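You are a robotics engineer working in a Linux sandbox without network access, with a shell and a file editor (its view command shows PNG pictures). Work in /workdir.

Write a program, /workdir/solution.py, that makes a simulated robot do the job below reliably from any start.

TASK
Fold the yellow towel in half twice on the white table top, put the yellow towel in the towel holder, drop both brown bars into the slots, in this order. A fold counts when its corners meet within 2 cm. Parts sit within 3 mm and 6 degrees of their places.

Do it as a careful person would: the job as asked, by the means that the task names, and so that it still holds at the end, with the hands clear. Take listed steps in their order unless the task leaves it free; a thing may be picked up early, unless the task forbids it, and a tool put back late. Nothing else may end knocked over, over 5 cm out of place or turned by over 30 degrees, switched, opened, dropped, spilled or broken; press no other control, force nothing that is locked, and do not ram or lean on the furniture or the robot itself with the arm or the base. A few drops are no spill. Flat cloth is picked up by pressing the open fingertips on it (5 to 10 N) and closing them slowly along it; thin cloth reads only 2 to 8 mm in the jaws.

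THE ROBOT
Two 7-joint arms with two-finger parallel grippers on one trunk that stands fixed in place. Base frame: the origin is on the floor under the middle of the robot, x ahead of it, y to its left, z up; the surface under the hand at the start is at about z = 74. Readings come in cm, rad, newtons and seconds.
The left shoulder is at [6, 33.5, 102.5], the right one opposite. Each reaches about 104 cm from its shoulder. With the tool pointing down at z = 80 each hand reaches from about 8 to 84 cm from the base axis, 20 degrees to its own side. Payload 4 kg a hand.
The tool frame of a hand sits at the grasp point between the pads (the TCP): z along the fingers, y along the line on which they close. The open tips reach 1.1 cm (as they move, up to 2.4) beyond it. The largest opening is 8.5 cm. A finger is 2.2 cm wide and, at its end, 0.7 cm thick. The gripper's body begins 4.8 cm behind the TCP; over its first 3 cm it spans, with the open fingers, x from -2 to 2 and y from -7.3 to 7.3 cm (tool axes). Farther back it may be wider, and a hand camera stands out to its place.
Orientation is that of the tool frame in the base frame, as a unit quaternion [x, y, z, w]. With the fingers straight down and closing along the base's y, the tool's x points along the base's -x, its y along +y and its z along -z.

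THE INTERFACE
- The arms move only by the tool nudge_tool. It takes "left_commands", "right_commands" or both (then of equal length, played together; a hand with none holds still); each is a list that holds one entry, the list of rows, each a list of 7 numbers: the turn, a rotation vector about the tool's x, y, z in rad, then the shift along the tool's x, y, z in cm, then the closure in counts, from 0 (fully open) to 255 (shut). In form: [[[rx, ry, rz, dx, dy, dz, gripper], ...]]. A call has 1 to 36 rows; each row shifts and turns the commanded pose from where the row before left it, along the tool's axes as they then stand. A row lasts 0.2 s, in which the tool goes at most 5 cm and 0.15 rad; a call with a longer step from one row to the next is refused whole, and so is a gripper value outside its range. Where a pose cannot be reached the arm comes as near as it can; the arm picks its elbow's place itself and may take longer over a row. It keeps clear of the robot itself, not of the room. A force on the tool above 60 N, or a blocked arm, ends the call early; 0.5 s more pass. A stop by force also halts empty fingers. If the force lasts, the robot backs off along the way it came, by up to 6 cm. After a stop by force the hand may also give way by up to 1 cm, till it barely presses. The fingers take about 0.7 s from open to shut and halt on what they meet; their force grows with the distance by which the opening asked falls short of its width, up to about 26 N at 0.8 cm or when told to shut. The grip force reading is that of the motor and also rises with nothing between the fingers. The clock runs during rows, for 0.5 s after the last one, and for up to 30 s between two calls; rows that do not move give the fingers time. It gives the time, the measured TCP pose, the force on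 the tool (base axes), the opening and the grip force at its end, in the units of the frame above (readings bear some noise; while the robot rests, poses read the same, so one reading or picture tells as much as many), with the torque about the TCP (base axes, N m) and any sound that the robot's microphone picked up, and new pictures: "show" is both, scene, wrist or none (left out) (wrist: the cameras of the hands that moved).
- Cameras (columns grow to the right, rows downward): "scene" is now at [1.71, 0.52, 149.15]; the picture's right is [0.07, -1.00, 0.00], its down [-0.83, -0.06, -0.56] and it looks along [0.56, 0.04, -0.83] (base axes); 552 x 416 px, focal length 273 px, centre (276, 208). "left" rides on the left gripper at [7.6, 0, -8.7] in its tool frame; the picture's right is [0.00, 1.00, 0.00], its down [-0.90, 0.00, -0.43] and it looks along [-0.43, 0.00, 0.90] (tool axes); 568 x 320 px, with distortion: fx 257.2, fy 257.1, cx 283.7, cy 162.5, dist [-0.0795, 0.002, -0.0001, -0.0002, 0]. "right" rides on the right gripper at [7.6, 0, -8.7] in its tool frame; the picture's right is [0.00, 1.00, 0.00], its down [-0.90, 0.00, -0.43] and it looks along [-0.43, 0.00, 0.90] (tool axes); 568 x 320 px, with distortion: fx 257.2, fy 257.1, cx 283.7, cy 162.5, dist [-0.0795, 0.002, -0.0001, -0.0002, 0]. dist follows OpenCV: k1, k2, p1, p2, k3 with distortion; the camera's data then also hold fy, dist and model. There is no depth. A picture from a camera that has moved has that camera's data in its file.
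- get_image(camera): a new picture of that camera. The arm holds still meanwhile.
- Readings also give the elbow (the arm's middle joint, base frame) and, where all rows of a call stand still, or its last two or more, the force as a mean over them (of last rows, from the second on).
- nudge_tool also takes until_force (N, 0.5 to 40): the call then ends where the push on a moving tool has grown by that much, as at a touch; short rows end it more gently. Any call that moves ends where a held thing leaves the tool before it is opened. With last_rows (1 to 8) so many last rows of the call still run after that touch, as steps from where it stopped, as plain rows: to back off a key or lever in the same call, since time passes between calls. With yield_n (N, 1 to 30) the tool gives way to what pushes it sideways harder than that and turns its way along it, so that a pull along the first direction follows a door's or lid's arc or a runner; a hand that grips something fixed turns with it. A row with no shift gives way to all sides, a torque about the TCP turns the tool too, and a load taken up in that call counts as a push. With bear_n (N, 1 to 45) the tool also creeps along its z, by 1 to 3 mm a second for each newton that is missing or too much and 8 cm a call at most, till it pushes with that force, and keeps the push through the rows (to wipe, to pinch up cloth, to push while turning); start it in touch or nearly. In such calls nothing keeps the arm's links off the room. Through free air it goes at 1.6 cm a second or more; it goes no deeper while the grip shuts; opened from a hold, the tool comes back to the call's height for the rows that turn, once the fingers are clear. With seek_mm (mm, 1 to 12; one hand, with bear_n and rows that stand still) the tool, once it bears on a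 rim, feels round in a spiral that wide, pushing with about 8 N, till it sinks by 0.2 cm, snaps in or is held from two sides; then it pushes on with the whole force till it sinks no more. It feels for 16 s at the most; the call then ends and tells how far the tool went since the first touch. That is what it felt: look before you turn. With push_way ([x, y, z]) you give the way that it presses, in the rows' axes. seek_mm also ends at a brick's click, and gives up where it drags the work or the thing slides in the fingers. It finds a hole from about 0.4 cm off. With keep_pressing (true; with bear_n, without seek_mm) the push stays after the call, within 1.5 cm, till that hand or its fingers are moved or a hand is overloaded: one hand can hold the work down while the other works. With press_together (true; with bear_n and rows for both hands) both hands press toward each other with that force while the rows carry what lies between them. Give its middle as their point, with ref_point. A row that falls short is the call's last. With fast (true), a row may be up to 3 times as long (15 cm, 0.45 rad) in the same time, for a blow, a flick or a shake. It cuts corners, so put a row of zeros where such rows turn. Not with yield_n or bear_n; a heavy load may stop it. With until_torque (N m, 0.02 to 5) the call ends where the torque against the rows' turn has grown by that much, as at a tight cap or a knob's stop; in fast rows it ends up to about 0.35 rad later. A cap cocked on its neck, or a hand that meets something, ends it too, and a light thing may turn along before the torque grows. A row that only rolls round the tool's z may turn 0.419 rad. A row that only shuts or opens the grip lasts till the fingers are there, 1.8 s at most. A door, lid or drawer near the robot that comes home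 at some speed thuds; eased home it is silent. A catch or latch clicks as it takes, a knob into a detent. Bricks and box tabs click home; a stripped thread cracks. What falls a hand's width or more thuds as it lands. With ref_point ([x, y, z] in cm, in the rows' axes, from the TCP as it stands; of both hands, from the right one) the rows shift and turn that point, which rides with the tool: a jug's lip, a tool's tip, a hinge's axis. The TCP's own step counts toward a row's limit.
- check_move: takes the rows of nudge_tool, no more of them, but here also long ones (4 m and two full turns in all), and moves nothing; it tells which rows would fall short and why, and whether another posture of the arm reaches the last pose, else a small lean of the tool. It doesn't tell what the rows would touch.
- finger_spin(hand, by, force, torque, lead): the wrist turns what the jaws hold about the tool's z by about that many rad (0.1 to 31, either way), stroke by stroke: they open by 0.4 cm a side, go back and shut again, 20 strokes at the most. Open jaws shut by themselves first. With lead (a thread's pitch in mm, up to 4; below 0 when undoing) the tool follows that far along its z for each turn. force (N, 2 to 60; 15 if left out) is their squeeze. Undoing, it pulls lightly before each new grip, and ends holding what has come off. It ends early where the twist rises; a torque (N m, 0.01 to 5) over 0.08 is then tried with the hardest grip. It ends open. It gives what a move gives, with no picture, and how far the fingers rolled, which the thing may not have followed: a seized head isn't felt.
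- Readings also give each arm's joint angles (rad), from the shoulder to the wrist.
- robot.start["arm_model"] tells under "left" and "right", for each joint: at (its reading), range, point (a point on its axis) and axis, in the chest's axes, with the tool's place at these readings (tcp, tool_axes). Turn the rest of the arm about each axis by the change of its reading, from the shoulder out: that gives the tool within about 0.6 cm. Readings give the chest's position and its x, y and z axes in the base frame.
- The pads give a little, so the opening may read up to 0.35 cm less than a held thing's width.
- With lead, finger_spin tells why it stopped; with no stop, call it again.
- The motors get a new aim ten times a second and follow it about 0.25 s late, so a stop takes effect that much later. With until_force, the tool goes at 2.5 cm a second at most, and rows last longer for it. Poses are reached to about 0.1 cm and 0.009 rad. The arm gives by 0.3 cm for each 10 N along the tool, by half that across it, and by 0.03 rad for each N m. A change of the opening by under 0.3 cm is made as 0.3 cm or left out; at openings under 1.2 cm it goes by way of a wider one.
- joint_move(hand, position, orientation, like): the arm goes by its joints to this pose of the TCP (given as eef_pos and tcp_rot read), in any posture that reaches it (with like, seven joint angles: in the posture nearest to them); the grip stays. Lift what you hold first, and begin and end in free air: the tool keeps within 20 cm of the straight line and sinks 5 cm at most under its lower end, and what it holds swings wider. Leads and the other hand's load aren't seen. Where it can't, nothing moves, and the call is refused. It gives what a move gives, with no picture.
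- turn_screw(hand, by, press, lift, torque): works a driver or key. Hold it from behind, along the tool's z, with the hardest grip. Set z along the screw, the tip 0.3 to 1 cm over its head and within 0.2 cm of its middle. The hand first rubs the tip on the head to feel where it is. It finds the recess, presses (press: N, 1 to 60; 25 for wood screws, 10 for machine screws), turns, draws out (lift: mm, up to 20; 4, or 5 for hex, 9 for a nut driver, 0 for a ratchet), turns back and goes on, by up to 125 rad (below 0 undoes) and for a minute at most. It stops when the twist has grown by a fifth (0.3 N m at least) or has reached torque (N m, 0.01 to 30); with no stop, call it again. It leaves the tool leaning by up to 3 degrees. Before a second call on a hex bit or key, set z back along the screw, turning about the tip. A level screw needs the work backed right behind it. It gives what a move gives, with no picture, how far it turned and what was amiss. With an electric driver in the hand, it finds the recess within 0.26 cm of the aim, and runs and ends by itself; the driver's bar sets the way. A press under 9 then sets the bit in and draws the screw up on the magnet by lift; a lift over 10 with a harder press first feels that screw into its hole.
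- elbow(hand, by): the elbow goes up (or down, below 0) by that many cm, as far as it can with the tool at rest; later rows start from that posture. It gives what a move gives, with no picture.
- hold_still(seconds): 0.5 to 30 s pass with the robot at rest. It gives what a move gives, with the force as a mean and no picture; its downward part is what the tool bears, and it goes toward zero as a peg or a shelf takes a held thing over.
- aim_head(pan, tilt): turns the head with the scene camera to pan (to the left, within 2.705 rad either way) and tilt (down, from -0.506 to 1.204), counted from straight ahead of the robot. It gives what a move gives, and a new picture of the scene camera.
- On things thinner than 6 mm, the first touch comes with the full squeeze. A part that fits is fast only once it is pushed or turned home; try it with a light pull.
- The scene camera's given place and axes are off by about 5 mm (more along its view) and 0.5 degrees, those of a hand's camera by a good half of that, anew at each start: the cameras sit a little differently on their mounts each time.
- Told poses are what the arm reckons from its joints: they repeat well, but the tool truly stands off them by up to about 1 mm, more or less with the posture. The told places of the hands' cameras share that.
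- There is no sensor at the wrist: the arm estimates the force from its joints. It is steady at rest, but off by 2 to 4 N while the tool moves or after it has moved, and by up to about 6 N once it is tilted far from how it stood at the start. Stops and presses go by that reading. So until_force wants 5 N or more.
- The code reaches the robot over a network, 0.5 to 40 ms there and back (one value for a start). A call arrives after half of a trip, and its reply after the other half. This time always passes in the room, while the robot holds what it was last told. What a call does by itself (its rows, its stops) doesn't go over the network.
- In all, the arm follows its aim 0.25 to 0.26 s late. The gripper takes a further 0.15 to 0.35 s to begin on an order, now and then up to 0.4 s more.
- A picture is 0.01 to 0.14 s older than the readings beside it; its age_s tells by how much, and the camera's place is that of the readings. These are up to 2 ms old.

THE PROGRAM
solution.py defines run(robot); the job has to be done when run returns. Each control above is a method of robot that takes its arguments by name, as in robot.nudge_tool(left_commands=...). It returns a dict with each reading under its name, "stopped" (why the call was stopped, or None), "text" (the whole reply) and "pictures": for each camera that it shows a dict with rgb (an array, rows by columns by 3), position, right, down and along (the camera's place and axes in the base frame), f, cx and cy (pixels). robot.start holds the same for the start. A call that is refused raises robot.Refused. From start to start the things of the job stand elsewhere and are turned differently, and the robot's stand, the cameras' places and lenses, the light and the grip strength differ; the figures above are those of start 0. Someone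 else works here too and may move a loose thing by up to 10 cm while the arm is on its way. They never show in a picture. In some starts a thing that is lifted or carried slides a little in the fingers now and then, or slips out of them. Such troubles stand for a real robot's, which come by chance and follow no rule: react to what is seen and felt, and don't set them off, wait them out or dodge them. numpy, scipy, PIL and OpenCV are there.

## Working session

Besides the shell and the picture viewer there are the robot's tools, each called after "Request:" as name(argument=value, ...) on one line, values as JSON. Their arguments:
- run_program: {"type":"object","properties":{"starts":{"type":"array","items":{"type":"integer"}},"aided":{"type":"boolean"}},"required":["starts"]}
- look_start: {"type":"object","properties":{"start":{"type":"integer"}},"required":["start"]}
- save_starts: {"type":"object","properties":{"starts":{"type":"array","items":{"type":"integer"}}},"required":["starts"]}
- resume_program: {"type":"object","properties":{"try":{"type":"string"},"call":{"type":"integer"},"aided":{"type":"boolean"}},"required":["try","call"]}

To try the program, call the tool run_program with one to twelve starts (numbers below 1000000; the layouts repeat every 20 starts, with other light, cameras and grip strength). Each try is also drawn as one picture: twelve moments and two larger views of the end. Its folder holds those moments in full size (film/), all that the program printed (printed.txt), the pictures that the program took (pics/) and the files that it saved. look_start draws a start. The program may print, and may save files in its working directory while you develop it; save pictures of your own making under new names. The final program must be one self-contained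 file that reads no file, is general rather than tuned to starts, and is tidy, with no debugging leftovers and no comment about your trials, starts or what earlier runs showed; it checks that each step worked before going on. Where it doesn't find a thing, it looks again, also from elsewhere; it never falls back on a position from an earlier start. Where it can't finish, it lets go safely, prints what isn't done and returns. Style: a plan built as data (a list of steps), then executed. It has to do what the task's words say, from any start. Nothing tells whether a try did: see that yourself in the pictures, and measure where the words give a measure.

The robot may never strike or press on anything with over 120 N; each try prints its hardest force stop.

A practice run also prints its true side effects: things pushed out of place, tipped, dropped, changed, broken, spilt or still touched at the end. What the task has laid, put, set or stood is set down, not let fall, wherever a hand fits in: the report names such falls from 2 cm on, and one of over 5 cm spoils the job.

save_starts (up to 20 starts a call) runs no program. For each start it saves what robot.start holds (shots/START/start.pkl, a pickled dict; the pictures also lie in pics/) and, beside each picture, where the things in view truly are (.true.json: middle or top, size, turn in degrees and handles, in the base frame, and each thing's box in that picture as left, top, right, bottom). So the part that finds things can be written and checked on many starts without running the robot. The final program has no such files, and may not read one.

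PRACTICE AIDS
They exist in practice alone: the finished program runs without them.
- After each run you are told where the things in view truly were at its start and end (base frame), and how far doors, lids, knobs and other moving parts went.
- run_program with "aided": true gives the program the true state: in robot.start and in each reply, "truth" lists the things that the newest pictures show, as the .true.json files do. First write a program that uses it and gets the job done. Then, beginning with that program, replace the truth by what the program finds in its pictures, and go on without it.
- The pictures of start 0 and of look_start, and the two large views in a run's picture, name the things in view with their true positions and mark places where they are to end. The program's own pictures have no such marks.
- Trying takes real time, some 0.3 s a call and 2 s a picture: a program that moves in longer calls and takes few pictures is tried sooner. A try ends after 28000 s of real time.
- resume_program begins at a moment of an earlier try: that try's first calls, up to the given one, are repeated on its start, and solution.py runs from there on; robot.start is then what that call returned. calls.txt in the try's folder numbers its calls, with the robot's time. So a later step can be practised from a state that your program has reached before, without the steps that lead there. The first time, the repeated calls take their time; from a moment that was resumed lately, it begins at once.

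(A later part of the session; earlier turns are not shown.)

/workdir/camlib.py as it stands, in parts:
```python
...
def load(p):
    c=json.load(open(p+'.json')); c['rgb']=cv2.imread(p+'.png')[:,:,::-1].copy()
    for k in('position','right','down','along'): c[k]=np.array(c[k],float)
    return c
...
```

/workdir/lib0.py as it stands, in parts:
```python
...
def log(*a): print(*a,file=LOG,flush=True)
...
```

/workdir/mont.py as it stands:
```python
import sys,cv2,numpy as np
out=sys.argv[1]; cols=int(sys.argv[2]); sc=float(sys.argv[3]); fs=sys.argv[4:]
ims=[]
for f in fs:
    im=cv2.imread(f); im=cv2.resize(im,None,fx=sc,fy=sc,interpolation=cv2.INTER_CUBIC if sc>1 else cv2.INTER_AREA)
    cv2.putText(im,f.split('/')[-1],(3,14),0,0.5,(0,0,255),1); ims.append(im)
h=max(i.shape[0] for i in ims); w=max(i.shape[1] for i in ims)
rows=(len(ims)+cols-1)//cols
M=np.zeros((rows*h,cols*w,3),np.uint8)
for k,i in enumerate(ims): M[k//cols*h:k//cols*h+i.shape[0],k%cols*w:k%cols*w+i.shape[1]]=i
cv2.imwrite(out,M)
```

Request:
run_program(starts=[5,14,6,15,12,11], aided=true)

```text
start 5: the program ran to its end; ended at 204 s after 48 calls; force stops 0; side effects: none; picture: runs/010_start5/film.png
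truly, at the start (base frame, cm): yellow towel middle [50.0, 3.5, 74.1], its own corners [[64.7, 24.3, 74.1], [35.4, 24.3, 74.1], [35.3, -17.1, 74.1], [64.6, -17.4, 74.1]], 99% lying open; white table top top [63.5, -16.5, 74.0], turned 90.0 degrees; towel holder top [49.0, 40.5, 74.8], turned 90.0 degrees; holder bar middle [42.3, -20.3, 75.0], turned -175.0 degrees; holder bar middle [54.1, -27.4, 75.0], turned -167.0 degrees; towel holder middle [49.0, 40.5, 77.0], turned -90.0 degrees
truly, at the end (base frame, cm): yellow towel middle [60.0, 3.0, 74.9], its own corners [[59.9, 2.8, 74.1], [61.1, -6.4, 74.2], [65.2, 17.7, 74.7], [65.3, 16.4, 74.7]], 32% lying open; white table top top [63.5, -16.5, 74.0], turned 90.0 degrees; towel holder top [49.0, 40.5, 74.8], turned 90.0 degrees; holder bar middle [42.3, -20.3, 75.0], turned -175.0 degrees; holder bar middle [54.1, -27.4, 75.0], turned -167.0 degrees; towel holder middle [49.0, 40.5, 77.0], turned -90.0 degrees
truly, parts that move: teal mailer left inner wall turns from 90 (shut) to 0 (open) degrees: 0 at the start, 0 to 0 on the way, 0 at the end; teal mailer left wall top turns from 90 (shut) to 0 (open) degrees: 0 at the start, 0 to 0 on the way, 0 at the end; teal mailer left outer wall turns from 90 (shut) to 0 (open) degrees: -0 at the start, -0 to -0 on the way, -0 at the end; teal mailer left front ear turns from 90 (shut) to 0 (open) degrees: -0 at the start, -0 to -0 on the way, -0 at the end; teal mailer left back ear turns from 90 (shut) to 0 (open) degrees: 0 at the start, 0 to 0 on the way, 0 at the end; teal mailer left lid wing turns from 90 (shut) to 0 (open) degrees: 0 at the start, 0 to 0 on the way, 0 at the end

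start 14: the program ran to its end; ended at 197 s after 48 calls; force stops 0; side effects: none; picture: runs/010_start14/film.png
truly, at the start (base frame, cm): yellow towel middle [55.0, -1.2, 74.1], its own corners [[72.2, 17.6, 74.1], [43.1, 21.3, 74.1], [37.9, -19.8, 74.1], [66.9, -23.7, 74.1]], 100% lying open; white table top top [63.5, -21.5, 74.0], turned 90.0 degrees; towel holder top [49.0, 35.5, 74.8], turned 90.0 degrees; holder bar middle [47.3, -28.1, 75.0], turned -175.0 degrees; holder bar middle [59.0, -37.7, 75.0], turned 164.0 degrees; towel holder middle [49.0, 35.5, 77.0], turned -90.0 degrees; teal mailer left inner wall middle [43.5, -43.8, 74.1], turned to 0.0 degrees (shut 90.0, open 0.0); teal mailer left wall top middle [43.5, -46.7, 74.1], turned to 0.0 degrees (shut 90.0, open 0.0)
truly, at the end (base frame, cm): yellow towel middle [56.8, 3.1, 74.8], its own corners [[60.4, 13.0, 75.1], [62.5, 11.7, 74.1], [62.8, 13.8, 74.4], [60.0, 13.3, 74.4]], 26% lying open; white table top top [63.5, -21.5, 74.0], turned 90.0 degrees; towel holder top [49.0, 35.5, 74.8], turned 90.0 degrees; holder bar middle [47.3, -28.1, 75.0], turned -175.0 degrees; holder bar middle [59.0, -37.7, 75.0], turned 164.0 degrees; towel holder middle [49.0, 35.5, 77.0], turned -90.0 degrees
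truly, parts that move: teal mailer left inner wall turns from 90 (shut) to 0 (open) degrees: 0 at the start, 0 to 0 on the way, 0 at the end; teal mailer left wall top turns from 90 (shut) to 0 (open) degrees: 0 at the start, 0 to 0 on the way, 0 at the end; teal mailer left outer wall turns from 90 (shut) to 0 (open) degrees: -0 at the start, -0 to -0 on the way, -0 at the end; teal mailer left front ear turns from 90 (shut) to 0 (open) degrees: -0 at the start, -0 to -0 on the way, -0 at the end; teal mailer left back ear turns from 90 (shut) to 0 (open) degrees: 0 at the start, 0 to 0 on the way, 0 at the end; teal mailer left lid wing turns from 90 (shut) to 0 (open) degrees: 0 at the start, 0 to 0 on the way, 0 at the end

start 6: the program ran to its end; ended at 176 s after 47 calls; force stops 0; side effects: none; picture: runs/010_start6/film.png
truly, at the start (base frame, cm): yellow towel middle [50.0, -1.5, 74.1], its own corners [[64.6, 19.3, 74.1], [35.4, 19.3, 74.1], [35.4, -22.1, 74.1], [64.7, -22.4, 74.1]], 99% lying open; white table top top [63.5, -21.5, 74.0], turned 90.0 degrees; towel holder top [49.0, 35.5, 74.8], turned 90.0 degrees; holder bar middle [43.8, -25.8, 75.0], turned 174.0 degrees; holder bar middle [51.7, -37.3, 75.0], turned 157.0 degrees; towel holder middle [49.0, 35.5, 77.0], turned -90.0 degrees; teal mailer left inner wall middle [43.5, -43.8, 74.1], turned to 0.0 degrees (shut 90.0, open 0.0); teal mailer left wall top middle [43.5, -46.7, 74.1], turned to 0.0 degrees (shut 90.0, open 0.0); teal mailer left outer wall middle [43.5, -49.7, 74.1], turned to -0.0 degrees (shut 90.0, open 0.0); teal mailer left back ear middle [51.4, -50.4, 74.1], turned to 0.0 degrees (shut 90.0, open 0.0); teal mailer left lid wing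 middle [59.6, -51.6, 74.1], turned to 0.0 degrees (shut 90.0, open 0.0); teal mailer left front ear middle [35.6, -50.4, 74.1], turned to -0.0 degrees (shut 90.0, open 0.0)
truly, at the end (base frame, cm): yellow towel middle [61.6, -0.5, 74.9], its own corners [[67.2, 7.4, 74.1], [70.9, -8.1, 74.7], [72.6, -8.0, 74.1], [69.9, 6.0, 74.1]], 28% lying open; white table top top [63.5, -21.5, 74.0], turned 90.0 degrees; towel holder top [48.0, 35.3, 74.8], turned 88.0 degrees; holder bar middle [43.8, -25.8, 75.0], turned 174.0 degrees; holder bar middle [51.7, -37.3, 75.0], turned 157.0 degrees; teal mailer left inner wall middle [43.5, -43.8, 74.1], turned to 0.0 degrees (shut 90.0, open 0.0); teal mailer left wall top middle [43.5, -46.7, 74.1], turned to 0.0 degrees (shut 90.0, open 0.0); teal mailer left outer wall middle [43.5, -49.7, 74.1], turned to -0.0 degrees (shut 90.0, open 0.0); teal mailer left back ear middle [51.4, -50.4, 74.1], turned to 0.0 degrees (shut 90.0, open 0.0); teal mailer left front ear middle [35.6, -50.4, 74.1], turned to -0.0 degrees (shut 90.0, open 0.0); teal mailer left lid wing middle [59.6, -51.6, 74.1], turned to 0.0 degrees (shut 90.0, open 0.0); towel holder middle [48.0, 35.3, 77.0], turned -92.0 degrees; teal mailer middle [43.5, -61.0, 74.1], turned -90.0 degrees; teal mailer back wall middle [51.6, -61.0, 74.1], turned to -0.0 degrees (shut 90.0, open 0.0); teal mailer front wall middle [35.5, -61.0, 74.1], turned to 0.0 degrees (shut 90.0, open 0.0); teal mailer lid middle [59.5, -61.0, 74.1], turned to -0.0 degrees (shut 90.0, open 0.0)
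truly, parts that move: teal mailer left inner wall turns from 90 (shut) to 0 (open) degrees: 0 at the start, 0 to 0 on the way, 0 at the end; teal mailer left wall top turns from 90 (shut) to 0 (open) degrees: 0 at the start, 0 to 0 on the way, 0 at the end; teal mailer left outer wall turns from 90 (shut) to 0 (open) degrees: -0 at the start, -0 to -0 on the way, -0 at the end; teal mailer left back ear turns from 90 (shut) to 0 (open) degrees: 0 at the start, 0 to 0 on the way, 0 at the end; teal mailer left lid wing turns from 90 (shut) to 0 (open) degrees: 0 at the start, 0 to 0 on the way, 0 at the end; teal mailer left front ear turns from 90 (shut) to 0 (open) degrees: -0 at the start, -0 to -0 on the way, -0 at the end; teal mailer back wall turns from 90 (shut) to 0 (open) degrees: -0 at the start, -0 to -0 on the way, -0 at the end; teal mailer lid turns from 90 (shut) to 0 (open) degrees: -0 at the start, -0 to -0 on the way, -0 at the end

start 15: the program ran to its end; ended at 159 s after 47 calls; force stops 0; side effects: none; picture: runs/010_start15/film.png
truly, at the start (base frame, cm): yellow towel middle [53.8, 6.5, 74.1], its own corners [[68.4, 27.3, 74.1], [39.2, 27.3, 74.1], [39.2, -14.1, 74.1], [68.5, -14.4, 74.1]], 100% lying open; white table top top [63.5, -16.5, 74.0], turned 90.0 degrees; towel holder top [49.0, 40.5, 74.8], turned 90.0 degrees; holder bar middle [49.8, -19.5, 75.0], turned -179.0 degrees; holder bar middle [53.5, -28.3, 75.0], turned 12.0 degrees; towel holder middle [49.0, 40.5, 77.0], turned -90.0 degrees; teal mailer left inner wall middle [43.5, -38.8, 74.1], turned to 0.0 degrees (shut 90.0, open 0.0); teal mailer left wall top middle [43.5, -41.8, 74.1], turned to 0.0 degrees (shut 90.0, open 0.0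)
truly, at the end (base frame, cm): yellow towel middle [57.3, 7.6, 75.1], its own corners [[67.5, 12.5, 74.1], [67.9, 10.6, 74.1], [68.2, 8.2, 74.1], [68.1, 10.2, 74.1]], 18% lying open; white table top top [63.5, -16.5, 74.0], turned 90.0 degrees; towel holder top [48.8, 40.5, 74.8], turned 90.0 degrees; holder bar middle [49.8, -19.5, 75.0], turned -179.0 degrees; holder bar middle [53.5, -28.3, 75.0], turned 12.0 degrees; teal mailer left inner wall middle [43.5, -38.8, 74.1], turned to 0.0 degrees (shut 90.0, open 0.0); teal mailer left wall top middle [43.5, -41.8, 74.1], turned to 0.0 degrees (shut 90.0, open 0.0); teal mailer left outer wall middle [43.5, -44.7, 74.1], turned to -0.0 degrees (shut 90.0, open 0.0); teal mailer left back ear middle [51.4, -45.4, 74.1], turned to 0.0 degrees (shut 90.0, open 0.0); teal mailer left front ear middle [35.6, -45.4, 74.1], turned to -0.0 degrees (shut 90.0, open 0.0); teal mailer left lid wing middle [59.6, -46.6, 74.1], turned to 0.0 degrees (shut 90.0, open 0.0); teal mailer middle [43.5, -56.0, 74.1], turned -90.0 degrees; teal mailer back wall middle [51.6, -56.0, 74.1], turned to -0.0 degrees (shut 90.0, open 0.0); teal mailer front wall middle [35.5, -56.0, 74.1], turned to 0.0 degrees (shut 90.0, open 0.0); towel holder middle [48.8, 40.5, 77.0], turned -90.0 degrees; teal mailer lid middle [59.4, -56.0, 74.1], turned to -0.0 degrees (shut 90.0, open 0.0)
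truly, parts that move: teal mailer left inner wall turns from 90 (shut) to 0 (open) degrees: 0 at the start, 0 to 0 on the way, 0 at the end; teal mailer left wall top turns from 90 (shut) to 0 (open) degrees: 0 at the start, 0 to 0 on the way, 0 at the end; teal mailer left back ear turns from 90 (shut) to 0 (open) degrees: 0 at the start, 0 to 0 on the way, 0 at the end; teal mailer left outer wall turns from 90 (shut) to 0 (open) degrees: -0 at the start, -0 to -0 on the way, -0 at the end; teal mailer left lid wing turns from 90 (shut) to 0 (open) degrees: 0 at the start, 0 to 0 on the way, 0 at the end; teal mailer left front ear turns from 90 (shut) to 0 (open) degrees: -0 at the start, -0 to -0 on the way, -0 at the end; teal mailer back wall turns from 90 (shut) to 0 (open) degrees: -0 at the start, -0 to -0 on the way, -0 at the end; teal mailer lid turns from 90 (shut) to 0 (open) degrees: -0 at the start, -0 to -0 on the way, -0 at the end

start 12: the program ran to its end; ended at 164 s after 47 calls; force stops 1, the hardest at 60 N; side effects: none; picture: runs/010_start12/film.png
truly, at the start (base frame, cm): yellow towel middle [55.0, 3.5, 74.1], its own corners [[69.7, 24.3, 74.1], [40.4, 24.3, 74.1], [40.3, -17.1, 74.1], [69.6, -17.4, 74.1]], 99% lying open; white table top top [68.5, -16.5, 74.0], turned 90.0 degrees; towel holder top [54.0, 40.5, 74.8], turned 90.0 degrees; holder bar middle [62.2, -23.7, 75.0], turned 174.0 degrees; holder bar middle [50.9, -30.8, 75.0], turned 169.0 degrees; towel holder middle [54.0, 40.5, 77.0], turned -90.0 degrees; teal mailer left inner wall middle [48.5, -38.8, 74.1], turned to 0.0 degrees (shut 90.0, open 0.0); teal mailer left wall top middle [48.5, -41.8, 74.1], turned to 0.0 degrees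 (shut 90.0, open 0.0); teal mailer left outer wall middle [48.5, -44.7, 74.1], turned to -0.0 degrees (shut 90.0, open 0.0); teal mailer left back ear middle [56.4, -45.4, 74.1], turned to 0.0 degrees (shut 90.0, open 0.0); teal mailer left front ear middle [40.6, -45.4, 74.1], turned to -0.0 degrees (shut 90.0, open 0.0); teal mailer left lid wing middle [64.6, -46.6, 74.1], turned to 0.0 degrees (shut 90.0, open 0.0)
truly, at the end (base frame, cm): yellow towel middle [59.7, 11.2, 75.1], its own corners [[64.5, 18.4, 74.1], [68.4, 17.8, 74.2], [68.8, 17.0, 74.1], [68.5, 18.0, 75.3]], 19% lying open; white table top top [68.5, -16.5, 74.0], turned 90.0 degrees; towel holder top [54.0, 40.5, 74.8], turned 90.0 degrees; holder bar middle [62.2, -23.7, 75.0], turned 174.0 degrees; towel holder middle [54.0, 40.5, 77.0], turned -90.0 degrees
truly, parts that move: teal mailer left inner wall turns from 90 (shut) to 0 (open) degrees: 0 at the start, 0 to 0 on the way, 0 at the end; teal mailer left wall top turns from 90 (shut) to 0 (open) degrees: 0 at the start, 0 to 0 on the way, 0 at the end; teal mailer left outer wall turns from 90 (shut) to 0 (open) degrees: -0 at the start, -0 to -0 on the way, -0 at the end; teal mailer left back ear turns from 90 (shut) to 0 (open) degrees: 0 at the start, 0 to 0 on the way, 0 at the end; teal mailer left front ear turns from 90 (shut) to 0 (open) degrees: -0 at the start, -0 to -0 on the way, -0 at the end; teal mailer left lid wing turns from 90 (shut) to 0 (open) degrees: 0 at the start, 0 to 0 on the way, 0 at the end; teal mailer back wall turns from 90 (shut) to 0 (open) degrees: -0 at the start, -0 to -0 on the way, -0 at the end; teal mailer lid turns from 90 (shut) to 0 (open) degrees: -0 at the start, -0 to -0 on the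 way, -0 at the end

start 11: the program ran to its end; ended at 175 s after 47 calls; force stops 0; side effects: none; picture: runs/010_start11/film.png
truly, at the start (base frame, cm): yellow towel middle [55.0, -1.5, 74.1], its own corners [[69.6, 19.3, 74.1], [40.4, 19.3, 74.1], [40.4, -22.1, 74.1], [69.7, -22.4, 74.1]], 99% lying open; white table top top [68.5, -21.5, 74.0], turned 90.0 degrees; towel holder top [54.0, 35.5, 74.8], turned 90.0 degrees; holder bar middle [62.4, -27.2, 75.0], turned -172.0 degrees; holder bar middle [55.7, -37.3, 75.0], turned -10.0 degrees; teal mailer left inner wall middle [48.5, -43.8, 74.1], turned to 0.0 degrees (shut 90.0, open 0.0); teal mailer left wall top middle [48.5, -46.7, 74.1], turned to 0.0 degrees (shut 90.0, open 0.0); towel holder middle [54.0, 35.5, 77.0], turned -90.0 degrees; teal mailer left outer wall middle [48.5, -49.7, 74.1], turned to -0.0 degrees (shut 90.0, open 0.0); teal mailer left front ear middle [40.6, -50.4, 74.1], turned to -0.0 degrees (shut 90.0, open 0.0); teal mailer left back ear middle [56.4, -50.4, 74.1], turned to 0.0 degrees (shut 90.0, open 0.0); teal mailer left lid wing middle [64.6, -51.6, 74.1], turned to 0.0 degrees (shut 90.0, open 0.0)
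truly, at the end (base frame, cm): yellow towel middle [55.1, 0.4, 74.3], its own corners [[66.2, 18.0, 74.1], [63.1, 18.8, 74.1], [57.2, -19.2, 74.1], [60.2, -19.5, 74.1]], 49% lying open; white table top top [68.5, -21.5, 74.0], turned 90.0 degrees; holder bar middle [62.4, -27.2, 75.0], turned -172.0 degrees; holder bar middle [55.7, -37.3, 75.0], turned -10.0 degrees
truly, parts that move: teal mailer left inner wall turns from 90 (shut) to 0 (open) degrees: 0 at the start, 0 to 0 on the way, 0 at the end; teal mailer left wall top turns from 90 (shut) to 0 (open) degrees: 0 at the start, 0 to 0 on the way, 0 at the end; teal mailer left outer wall turns from 90 (shut) to 0 (open) degrees: -0 at the start, -0 to -0 on the way, -0 at the end; teal mailer left front ear turns from 90 (shut) to 0 (open) degrees: -0 at the start, -0 to -0 on the way, -0 at the end; teal mailer left back ear turns from 90 (shut) to 0 (open) degrees: 0 at the start, 0 to 0 on the way, 0 at the end; teal mailer left lid wing turns from 90 (shut) to 0 (open) degrees: 0 at the start, 0 to 0 on the way, 0 at the end; teal mailer back wall turns from 90 (shut) to 0 (open) degrees: -0 at the start, -0 to -0 on the way, -0 at the end; teal mailer lid turns from 90 (shut) to 0 (open) degrees: -0 at the start, -0 to -0 on the way, -0 at the end
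```

```bash
cd /workdir; cat > lg2.py <<'E'
import sys,pickle,glob,re,numpy as np
run=sys.argv[1]; pat=sys.argv[2] if len(sys.argv)>2 else '.'
for d in sorted(glob.glob(f'runs/{run}_start*'),key=lambda d:open(d+'/log.txt').readline()):
    L=open(d+'/log.txt').read().split('\n'); print('##',d.split('_')[1],L[0]); last=None
    for l in L[1:]:
        if 'STOP' in l or not l: continue
        if l.startswith('  '):
            m=re.sub(r'(approached as far as the arm can|stopped in|\[.*)','',l)[4:110]
            if m!=last: print('     !',m)
            last=m; continue
        if not re.search(pat,l): continue
        tag=re.split(r' [lr]:',l)[0]; g=' '.join(re.findall(r' g([\d.]+)',l))
        print('  ',tag,g,l[l.find(' d[['):].replace('[','').replace('],',' | ').replace(']','') if ' d[[' in l else '')
E
python3 lg2.py 010 | head -150
```

```text
## start5 old 4 [49.  40.5 77. ]
   closed 0.25 0.25  d-1.0,-38.2,0.0 | -30.6,-36.7,0.0 | -30.0,0.2,0.0 M48.1 top75.5
   F1 lift 0.25 0.25  d0.5,-1.4,0.1 | -28.8,0.0,0.8 | -28.5,2.2,1.8 M29.3 top97.9
   F1 (0,15,1.2,0) 0.25 0.25  d0.3,1.0,0.1 | -0.2,-28.6,0.0 | -4.9,-29.0,0.0 M30.4 top76.4
   F1 (0,15,0.8,4) 0.25 0.25  d0.3,1.0,0.1 | -0.4,-28.6,0.0 | -2.6,-29.8,0.0 M30.9 top76.2
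   F1 (0,0,0.5,4) 0.25 0.25  d0.2,0.9,0.1 | -0.6,-28.7,0.0 | -2.8,-29.8,0.0 M30.8 top75.8
     !  left hand out of reach, : row 18 (row 18: joint 4 at its end (1 is at the shoulder); short by 0.6 cm and 
   F1 (0,45,1.0,0) 0.25 0.25  d0.9,0.5,0.0 | 3.1,-28.9,0.0 | 2.6,-29.6,0.0 M30.1 top77.4
     !  left hand out of reach, : row 23 (row 23: joint 4, 6 at its end (1 is at the shoulder); short by 0.9 cm a
   F1 (45,45,1.0,0) 0.25 0.25  d2.9,0.2,0.0 | 2.0,-28.7,0.0 | 0.9,-29.6,0.0 M29.9 top77.7
     !  left hand out of reach, : row 25 (row 25: joint 4, 6 at its end (1 is at the shoulder); short by 0.9 cm a
   F1 (45,55,1.0,4) 0.25 0.25  d0.3,0.5,0.1 | -1.2,-29.1,0.0 | -2.5,-29.8,0.0 M30.4 top75.6
     !  left hand out of reach, : row 1 (row 1: joint 4, 6 at its end (1 is at the shoulder); short by 2.0 cm and
     !  left hand out of reach, : row 31 (row 31: joint 4, 6 at its end (1 is at the shoulder); short by 0.6 cm a
   F1 (0,45,1.0,4) 0.25 0.25  d2.9,0.8,0.0 | 2.1,-28.9,0.0 | -2.5,-29.7,0.0 M31.0 top75.8
     !  left hand out of reach, : row 2 (row 2: joint 4, 6 at its end (1 is at the shoulder); short by 1.5 cm and
   F1 up 3.51 3.51  d2.9,0.9,0.0 | 2.1,-28.8,0.0 | -2.5,-29.6,0.0 M31.0 top76.4
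   closed 0.25 0.25  d2.9,0.2,0.0 | 2.6,-25.6,0.0 | -2.0,-27.0,0.0 M27.6 top76.4
   F2 lift 0.25 0.21  d9.0,-7.0,4.3 | 10.9,-7.0,4.5 | -1.5,-14.9,0.0 M15.4 top93.2
   F2 (0,15,1.2,0) 0.25 0.21  d11.0,7.5,0.2 | 13.0,10.6,0.0 | 4.7,-10.6,0.0 M22.8 top78.4
   F2 (0,15,0.8,4) 0.25 0.21  d7.0,11.3,0.0 | 10.0,12.8,0.0 | 0.0,-6.0,0.1 M21.3 top78.1
   F2 (0,0,0.5,4) 0.25 0.21  d6.0,12.3,0.5 | 6.1,13.9,0.6 | -0.8,-5.0,0.0 M20.1 top77.8
   F2 (0,45,1.0,0) 0.25 0.21  d4.9,13.3,0.7 | 5.0,14.4,0.9 | 0.8,-7.9,0.0 M22.7 top78.3
   F2 (45,45,1.0,0) 0.25 0.21  d5.0,13.7,0.6 | 5.2,14.5,0.9 | 0.3,-7.3,0.1 M22.4 top78.4
   F2 (45,55,1.0,4) 0.25 0.21  d5.8,13.4,0.4 | 5.8,15.0,0.4 | -0.5,-6.3,0.2 M22.2 top77.3
   F2 (0,45,1.0,4) 0.25 0.21  d5.4,13.6,0.6 | 5.4,14.9,0.6 | 1.2,-9.2,0.1 M24.5 top78.1
   F2 up 3.51 3.51  d5.4,13.6,0.6 | 5.3,14.9,0.6 | 1.2,-9.2,0.1 M24.5 top78.0
## start14 old 7.6 [49.  35.5 77. ]
   closed 0.4 0.36  d-5.1,-34.8,0.0 | -34.4,-30.6,0.0 | -29.7,4.1,0.0 M46.0 top76.1
   F1 lift 0.36 0.36  d-0.7,-1.0,0.0 | -30.0,2.6,0.5 | -29.7,3.0,0.4 M30.1 top98.1
   F1 (0,15,1.2,0) 0.36 0.36  d0.0,-0.2,0.2 | -0.3,-29.8,0.2 | -0.2,-30.0,0.0 M30.0 top77.0
   F1 (0,15,0.8,4) 0.36 0.36  d0.0,-0.1,0.2 | 0.0,-29.7,0.2 | -0.1,-30.0,0.0 M30.0 top76.6
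   F1 (0,0,0.5,4) 0.36 0.36  d-0.1,-0.1,0.2 | -0.2,-29.7,0.1 | -1.6,-28.4,0.0 M29.7 top76.5
   F1 (0,45,1.0,0) 0.36 0.36  d1.6,-0.2,0.0 | 1.3,-29.4,0.0 | -0.1,-28.8,1.0 M29.4 top76.7
   F1 (45,45,1.0,0) 0.36 0.36  d2.8,-0.3,0.0 | 2.6,-30.0,0.0 | -0.1,-29.8,0.1 M30.1 top76.7
   F1 (45,55,1.0,4) 0.36 0.36  d2.7,0.0,0.0 | 2.7,-29.7,0.0 | -0.1,-29.7,0.1 M29.8 top76.7
   F1 (0,45,1.0,4) 0.36 0.36  d2.8,0.0,0.0 | 2.9,-29.7,0.0 | 0.0,-29.7,0.1 M29.8 top76.7
   F1 up 3.48 3.48  d2.8,0.0,0.0 | 2.9,-29.7,0.0 | 0.0,-29.7,0.1 M29.8 top76.4
   closed 0.65 0.29  d2.8,-0.2,0.0 | 4.3,-22.8,0.0 | 1.5,-23.4,0.1 M23.4 top77.1
   F2 lift 0.65 0.2  d2.0,0.8,0.4 | 3.0,-1.4,0.5 | 0.9,-1.4,0.4 M3.3 top94.4
   F2 (0,15,1.2,0) 0.65 0.2  d0.4,0.6,-1.6 | 3.1,1.4,-1.5 | 2.8,-0.9,-1.7 M3.7 top77.9
   F2 (0,15,0.8,4) 0.65 0.2  d0.1,-0.3,-0.5 | 3.8,1.7,0.1 | 3.8,-0.8,-0.6 M4.2 top77.6
   F2 (0,0,0.5,4) 0.65 0.2  d-1.9,0.3,0.2 | 0.3,1.7,0.0 | 0.6,-0.6,0.0 M2.7 top77.7
   F2 (0,45,1.0,0) 0.53 0.2  d-0.9,0.0,0.0 | 0.2,1.4,0.4 | 0.6,-1.2,0.7 M2.6 top77.2
   F2 (45,45,1.0,0) 0.53 0.2  d-1.0,0.0,-0.6 | -0.3,1.7,-0.1 | -1.2,-0.2,0.5 M2.2 top77.0
   F2 (45,55,1.0,4) 0.48 0.2  d0.0,0.3,-0.9 | 2.8,0.8,-1.0 | 2.2,-1.4,-1.2 M3.1 top77.3
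   F2 (0,45,1.0,4) 0.48 0.2  d-0.5,0.7,-1.1 | 2.7,1.1,-1.0 | 2.3,-1.2,-1.4 M3.4 top77.3
   F2 up 3.48 3.48  d-0.4,0.3,-0.7 | 2.4,0.8,-0.7 | 2.1,-1.3,-1.0 M3.0 top77.1
## start6 one 4 [49.  35.5 77. ]
   closed 0.25 0.28  d-0.2,-41.9,0.0 | -26.3,-41.8,0.0 | -26.5,-0.1,0.0 M49.4 top76.5
   F1 lift 0.25 0.28  d0.1,-41.9,0.1 | -0.2,-41.7,0.2 | -0.5,-0.2,-0.1 M41.9 top92.1
   F1 (0,15,1.2,0) 0.25 0.28  d-0.1,-41.6,-0.1 | -1.0,-41.4,-0.2 | -0.9,-0.2,-0.2 M41.6 top76.5
   F1 (0,15,0.8,4) 0.25 0.28  d0.0,-41.8,-0.1 | -0.3,-41.8,-0.2 | -0.2,-0.2,-0.2 M41.8 top76.2
   F1 (0,0,0.5,4) 0.25 0.28  d0.1,-41.9,0.0 | -0.1,-41.7,-0.2 | 0.0,-0.3,-0.2 M41.9 top75.9
   F1 (0,45,1.0,0) 0.25 0.28  d0.2,-41.6,0.2 | 0.1,-41.5,0.0 | -2.9,-0.2,0.0 M41.6 top76.0
   F1 (45,45,1.0,0) 0.25 0.28  d-0.3,-41.9,0.0 | -3.0,-41.7,0.0 | -2.9,-0.2,0.0 M41.9 top75.8
   F1 (45,55,1.0,4) 0.25 0.25  d-0.3,-41.7,0.0 | -2.8,-41.5,0.0 | -2.8,0.0,0.0 M41.8 top75.7
   F1 (0,45,1.0,4) 0.25 0.25  d-0.2,-41.8,0.0 | -3.1,-41.7,0.0 | -3.0,-0.2,0.0 M41.8 top75.8
   F1 up 3.52 3.55  d-0.2,-41.8,0.0 | -3.1,-41.7,0.0 | -3.0,-0.2,0.0 M41.8 top74.7
   closed 0.25  d-0.6,-39.1,0.0 | -3.5,-39.2,0.0 | -3.2,0.3,0.0 M39.5 top76.1
   F2 lift 0.25  d-1.7,-3.1,0.0 | -8.4,-6.8,-1.9 | -8.8,3.6,-1.9 M11.0 top97.9
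   F2 (0,15,1.2,0) 0.25  d4.4,-3.1,0.0 | -0.3,-12.8,0.0 | -2.3,-12.3,0.0 M12.8 top79.4
   F2 (0,15,0.8,4) 0.25  d-0.5,-1.8,0.2 | -1.8,-12.1,0.0 | -4.8,-12.0,0.0 M12.9 top79.0
   F2 (0,0,0.5,4) 0.25  d0.1,-0.3,0.0 | -1.4,-13.2,0.7 | -3.6,-13.0,0.0 M13.5 top78.7
   F2 (0,45,1.0,0) 0.25  d0.8,-0.7,0.5 | 2.2,-15.3,0.0 | -1.3,-15.0,0.1 M15.5 top78.5
   F2 (45,45,1.0,0) 0.25  d1.9,-1.5,0.2 | 3.6,-16.3,0.0 | -3.2,-15.4,1.4 M16.7 top79.0
   F2 (45,55,1.0,4) 0.25  d-0.3,-1.0,1.4 | 2.7,-16.0,-0.1 | 0.1,-16.1,0.3 M16.2 top78.5
   F2 (0,45,1.0,4) 0.2  d2.7,-1.4,0.0 | 5.4,-15.4,0.0 | 3.7,-15.5,0.6 M16.3 top78.5
   F2 up 3.52  d2.7,-1.4,0.0 | 5.4,-15.4,0.0 | 3.7,-15.5,0.6 M16.3 top78.4
## start15 one 7.6 [49.  40.5 77. ]
   closed 0.27 0.27  d-0.2,-41.9,0.0 | -23.0,-41.9,0.0 | -23.4,-0.1,0.0 M47.8 top77.1
   F1 lift 0.27 0.27  d-1.3,-41.8,0.1 | -2.3,-41.9,0.8 | -0.6,-0.2,-0.1 M42.0 top93.5
   F1 (0,15,1.2,0) 0.27 0.27  d0.1,-41.8,-0.2 | -1.5,-41.7,-0.2 | -0.3,-0.3,-0.2 M41.8 top78.0
   F1 (0,15,0.8,4) 0.27 0.27  d-0.2,-41.9,-0.2 | -1.5,-42.1,-0.2 | -0.1,-0.3,-0.2 M42.1 top77.6
   F1 (0,0,0.5,4) 0.27 0.3  d0.0,-41.9,-0.2 | -1.1,-42.0,-0.2 | -0.2,-0.2,-0.2 M42.0 top77.4
   F1 (0,45,1.0,0) 0.27 0.27  d0.1,-41.4,0.0 | -0.9,-41.7,0.0 | -3.0,-0.2,0.0 M41.7 top77.1
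   F1 (45,45,1.0,0) 0.27 0.27  d0.1,-41.5,0.0 | -0.7,-41.7,0.0 | -2.9,-0.2,0.0 M41.7 top76.9
     !  left hand out of reach, : row 27 (row 27: joint 4 at its end (1 is at the shoulder); short by 0.8 cm and 
   F1 (45,55,1.0,4) 0.27 0.27  d-1.0,-41.6,0.1 | -1.4,-41.6,0.0 | -2.9,-0.1,0.0 M41.6 top76.6
     !  left hand out of reach, : row 6 (row 6: joint 7 at its end (1 is at the shoulder); short by 2.0 cm and 0.
     !  left hand out of reach, : row 1 (row 1: joint 7 at its end (1 is at the shoulder); short by 2.6 cm and 0.
   F1 (0,45,1.0,4) 0.27 0.27  d0.0,-41.2,0.0 | -0.6,-41.3,0.0 | -3.0,0.0,0.0 M41.4 top85.6
     !  left hand out of reach, : row 1 (row 1: joint 7 at its end (1 is at the shoulder); short by 0.9 cm and 0.
   F1 up 3.5 3.5  d-0.8,-40.9,0.0 | -1.2,-41.0,0.0 | -2.9,0.0,0.0 M41.0 top76.0
   closed 0.87  d-1.4,-36.3,0.0 | -1.8,-36.4,0.0 | -2.9,-0.4,0.0 M36.4 top77.9
   F2 lift 0.65  d-3.1,-0.5,-0.3 | -3.6,-0.1,-0.4 | -2.3,-0.9,-0.3 M3.6 top99.8
   F2 (0,15,1.2,0) 0.65  d0.6,-2.1,-0.1 | 0.6,-2.5,-0.2 | -0.2,-1.7,-0.1 M2.6 top78.5
   F2 (0,15,0.8,4) 0.68  d0.5,-2.9,0.2 | 0.3,-3.8,0.0 | 0.4,-2.1,0.0 M3.8 top78.4
   F2 (0,0,0.5,4) 0.68  d0.6,-3.5,0.0 | 0.3,-4.3,0.0 | 0.4,-1.9,0.2 M4.3 top78.5
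   F2 (0,45,1.0,0) 0.61  d2.0,-2.8,0.3 | 1.7,-3.6,0.0 | 1.5,-1.9,0.2 M4.0 top78.0
   F2 (45,45,1.0,0) 0.61  d0.2,-2.8,0.0 | 0.1,-4.3,0.0 | 0.4,-1.7,0.0 M4.3 top78.0
   F2 (45,55,1.0,4) 0.61  d0.7,-3.0,0.0 | 0.6,-5.1,0.0 | 0.6,-1.7,0.0 M5.1 top77.8
   F2 (0,45,1.0,4) 0.61  d0.5,-2.3,0.0 | 0.6,-4.4,0.0 | 0.3,-1.9,0.0 M4.4 top78.0
   F2 up 3.5  d0.6,-2.3,0.0 | 0.7,-4.3,0.0 | 0.4,-1.9,0.0 M4.4 top77.7
## start12 two 4 [54.  40.5 77. ]
   closed 0.29 0.25  d-0.2,-41.9,0.0 | -26.3,-41.8,0.0 | -26.5,-0.1,0.0 M49.4 top76.4
   F1 lift 0.29 0.25  d-0.3,-41.8,-0.1 | -0.5,-41.6,0.0 | -0.4,-0.2,0.0 M41.8 top92.1
   F1 (0,15,1.2,0) 0.29 0.25  d-0.2,-41.9,-0.2 | -1.6,-41.6,-0.2 | -1.1,-0.6,-0.2 M41.9 top76.5
   F1 (0,15,0.8,4) 0.29 0.25  d-0.2,-41.8,-0.1 | -0.5,-41.7,-0.2 | -0.2,-0.1,-0.2 M41.8 top76.2
   F1 (0,0,0.5,4) 0.29 0.25  d-0.4,-41.9,-0.1 | -0.7,-41.7,-0.2 | -0.2,-0.3,-0.2 M41.9 top75.9
   F1 (0,45,1.0,0) 0.29 0.25  d-0.3,-41.5,0.0 | -0.4,-41.3,-0.2 | 0.0,-0.2,-0.2 M41.5 top75.9
   F1 (45,45,1.0,0) 0.25 0.25  d-0.1,-41.9,0.0 | -2.8,-41.7,0.0 | -2.8,-0.2,0.0 M41.9 top75.9
     !  left hand out of reach, : row 27 (row 27: joint 4 at its end (1 is at the shoulder); short by 0.8 cm and 
   F1 (45,55,1.0,4) 0.25 0.25  d-1.0,-41.8,0.0 | -3.8,-41.5,0.0 | -2.9,-0.1,0.0 M41.8 top75.8
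     !  left hand out of reach, : row 6 (row 6: joint 7 at its end (1 is at the shoulder); short by 2.6 cm and 0.
     !  left hand out of reach, : row 1 (row 1: joint 7 at its end (1 is at the shoulder); short by 2.5 cm and 0.
   F1 (0,45,1.0,4) 0.25 0.25  d0.6,-41.6,0.0 | -2.5,-41.5,0.0 | -3.0,-0.2,0.0 M41.6 top85.2
     !  left hand out of reach, : row 1 (row 1: joint 7 at its end (1 is at the shoulder); short by 0.9 cm and 0.
   F1 up 3.49 3.56  d0.7,-41.6,0.0 | -2.1,-41.5,0.0 | -2.8,-0.2,0.0 M41.6 top76.9
   closed 0.61 0.0  d0.4,-38.5,0.0 | -2.4,-38.5,0.0 | -3.0,0.0,0.0 M38.6 top77.7
   F2 lift 0.61 0.0  d-1.4,-3.9,-0.3 | -2.3,-1.7,-0.5 | -1.8,-1.6,-0.5 M4.2 top98.1
   F2 (0,15,1.2,0) 0.47 0.0  d1.8,-1.1,1.0 | 1.3,-2.2,0.0 | 0.3,-0.9,1.1 M2.6 top77.8
     ! stopped  row 16 (left hand): the force on the tool passed its limit at 60 N (the readings are from after t
   F2 (0,15,0.8,4) 0.43 0.0  d3.9,-1.8,0.1 | 2.7,-1.2,0.4 | 0.6,-0.6,0.3 M4.3 top83.1
   F2 (0,0,0.5,4) 0.43 0.0  d1.8,-0.9,1.2 | 1.6,-1.9,0.0 | 0.3,-0.6,0.4 M2.5 top77.0
   F2 (0,45,1.0,0) 0.4 0.0  d3.6,-0.7,0.6 | 2.5,-1.0,0.0 | 0.6,-0.3,0.0 M3.7 top77.9
   F2 (45,45,1.0,0) 0.36 0.0  d1.4,-1.2,1.4 | 1.2,-2.2,0.0 | 0.4,-0.3,0.0 M2.5 top77.8
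   F2 (45,55,1.0,4) 0.32 0.0  d0.6,-0.6,0.2 | 1.9,-3.0,0.0 | 0.7,-0.8,0.1 M3.6 top78.6
   F2 (0,45,1.0,4) 0.29 0.0  d3.9,-0.4,1.1 | 4.3,-1.4,0.0 | 3.9,-0.6,0.1 M4.5 top78.5
   F2 up 3.49 3.49  d4.0,-0.4,1.2 | 4.3,-1.4,0.0 | 3.9,-0.6,0.1 M4.5 top78.4
## start11 two 7.6 [54.  35.5 77. ]
   closed 0.24 0.28  d-0.1,-41.9,0.0 | -23.1,-41.8,0.0 | -23.5,-0.1,0.0 M47.9 top77.0
   F1 lift 0.24 0.24  d-0.5,-41.8,-0.1 | -0.9,-41.5,0.0 | -1.1,-0.1,-0.1 M41.8 top93.5
   F1 (0,15,1.2,0) 0.24 0.24  d0.0,-41.7,-0.1 | -0.5,-41.6,-0.2 | -0.4,-0.1,-0.2 M41.7 top78.0
   F1 (0,15,0.8,4) 0.24 0.24  d-0.2,-41.8,-0.1 | -0.4,-41.7,-0.2 | -0.2,-0.1,-0.2 M41.8 top77.6
   F1 (0,0,0.5,4) 0.24 0.24  d0.0,-41.8,-0.1 | -0.2,-41.7,-0.2 | -0.2,-0.1,-0.2 M41.8 top77.4
   F1 (0,45,1.0,0) 0.24 0.24  d0.0,-41.9,-0.1 | -0.6,-41.7,-0.2 | -0.2,-0.2,-0.2 M41.9 top76.9
   F1 (45,45,1.0,0) 0.24 0.24  d0.0,-41.9,0.0 | -2.8,-41.6,0.0 | -2.9,-0.1,0.0 M41.9 top77.0
   F1 (45,55,1.0,4) 0.24 0.24  d0.1,-41.8,0.0 | -2.6,-41.5,0.0 | -2.8,0.0,0.0 M41.9 top76.5
   F1 (0,45,1.0,4) 0.24 0.24  d-0.1,-41.9,0.0 | -3.0,-41.6,0.0 | -3.2,-0.1,0.0 M41.9 top76.9
   F1 up 3.56 3.56  d-0.1,-41.9,0.0 | -3.0,-41.6,0.0 | -3.2,-0.1,0.0 M41.9 top74.9
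   closed 3.88 4.0  d-0.1,-37.7,0.0 | -3.2,-37.7,0.0 | -3.2,0.1,0.0 M37.9 top76.6
   F2 lift 0.0 0.0  d-0.1,-37.7,0.0 | -3.2,-37.7,0.0 | -3.2,0.1,0.0 M37.9 top76.8
   F2 (0,15,1.2,0) 0.0 0.0  d-0.1,-37.7,0.0 | -3.2,-37.7,0.0 | -3.2,0.1,0.0 M37.9 top76.8
   F2 (0,15,0.8,4) 0.0 0.0  d-0.2,-37.7,0.0 | -3.2,-37.7,0.0 | -3.2,0.1,0.0 M37.9 top76.8
   F2 (0,0,0.5,4) 0.0 0.0  d-5.6,-37.4,0.0 | -8.6,-37.2,0.0 | -3.2,0.8,0.0 M38.4 top76.5
   F2 (0,45,1.0,0) 0.0 0.0  d-5.6,-37.5,0.0 | -8.6,-37.2,0.0 | -3.2,0.8,0.0 M38.4 top76.5
   F2 (45,45,1.0,0) 0.0 0.0  d-5.6,-37.5,0.0 | -8.6,-37.2,0.0 | -3.2,0.8,0.0 M38.4 top76.5
   F2 (45,55,1.0,4) 0.0 0.0  d-5.6,-37.5,0.0 | -8.6,-37.2,0.0 | -3.2,0.8,0.0 M38.4 top76.5
   F2 (0,45,1.0,4) 0.0 0.0  d-5.6,-37.5,0.0 | -8.6,-37.2,0.0 | -3.2,0.8,0.0 M38.4 top76.5
   F2 up 3.48 3.52  d-6.0,-37.5,0.0 | -9.0,-37.2,0.0 | -3.1,0.8,0.0 M38.5 top76.5
```

```bash
cd /workdir; head -3 runs/010_start5/log.txt; grep -h closed runs/009_start5/log.txt | head -1; cat runs/010_start5/calls.txt | head -9; python3 - <<'E'
import pickle,numpy as np
H=pickle.load(open('runs/009_start3/hist.pkl','rb'))
for tag,r in H:
    if tag in('F2 up','T1 up','F1 up'):
        t=[t for t in r['truth'] if t['name']=='yellow towel'][0]; print(tag,t['corners'],t['own_corners'])
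E
P=runs/010_start5/pics; ls $P | grep scene.png | head -4; python3 mont.py v/a.png 3 1 $P/003_scene.png $P/008_left.png $P/008_right.png
```

```text
old 4 [49.  40.5 77. ]
closed l:[63.3  3.5 74.1] g0.25 e12/-16 r:[37.   3.7 74.1] g0.25 e-15/-14 | [65.1 22.6 74.1] d[[-1.0,-38.2,0.0],[-30.6,-36.7,0.0],[-30.0,0.2,0.0]] M48.1 top75.5
F1 lift l:[63.1  3.4 96.4] g0.25 e17/-3 r:[36.8  3.6 96.6] g0.25 e-22/-14 | [63.6  3.7 76.9] d[[0.5,-1.4,0.1],[-28.8,0.0,0.8],[-28.5,2.2,1.8]] M29.3 top97.9
closed l:[63.7  3.7 74.1] g0.25 e11/-20 r:[36.6  3.9 74.1] g0.29 e-15/-14 | [65.3 22.8 74.1] d[[-0.4,-38.3,0.0],[-30.0,-38.1,0.0],[-30.0,0.1,0.0]] M48.5 top75.8
1 10.0 s joint_move
2 18.9 s joint_move
3 18.9 s get_image
4 20.9 s nudge_tool
5 22.4 s nudge_tool
6 24.5 s nudge_tool
7 42.3 s nudge_tool
8 44.8 s nudge_tool
9 49.8 s nudge_tool
F1 up [[39.0, 22.5, 74.2], [39.1, -7.5, 74.2], [59.7, -7.3, 75.3], [59.6, 22.3, 75.3]] [[39.0, 22.5, 74.2], [39.1, -7.5, 74.2], [40.0, -7.2, 74.1], [39.6, 22.3, 74.1]]
F2 up [[38.5, 13.5, 74.1], [38.5, -1.2, 74.7], [59.2, -1.2, 74.6], [59.4, 13.4, 74.4]] [[38.3, 13.1, 74.4], [38.5, 13.5, 74.1], [39.1, 14.0, 74.2], [40.0, 14.5, 74.6]]
T1 up [[38.7, 6.8, 76.4], [59.0, 6.0, 74.9], [59.1, 17.1, 74.1], [38.9, 17.4, 74.3]] [[38.4, 15.9, 74.5], [38.5, 16.6, 74.1], [38.9, 17.4, 74.3], [39.7, 17.5, 74.6]]
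000_scene.png
005_scene.png
010_scene.png
011_scene.png[ WARN:0@0.011] global loadsave.cpp:275 findDecoder imread_('runs/010_start5/pics/003_scene.png'): can't open/read file: check file path/integrity
Traceback (most recent call last):
  File "/workdir/mont.py", line 5, in <module>
    im=cv2.imread(f); im=cv2.resize(im,None,fx=sc,fy=sc,interpolation=cv2.INTER_CUBIC if sc>1 else cv2.INTER_AREA)
                         ~~~~~~~~~~^^^^^^^^^^^^^^^^^^^^^^^^^^^^^^^^^^^^^^^^^^^^^^^^^^^^^^^^^^^^^^^^^^^^^^^^^^^^^^^
cv2.error: OpenCV(4.12.0) /io/opencv/modules/imgproc/src/resize.cpp:4208: error: (-215:Assertion failed) !ssize.empty() in function 'resize'
```

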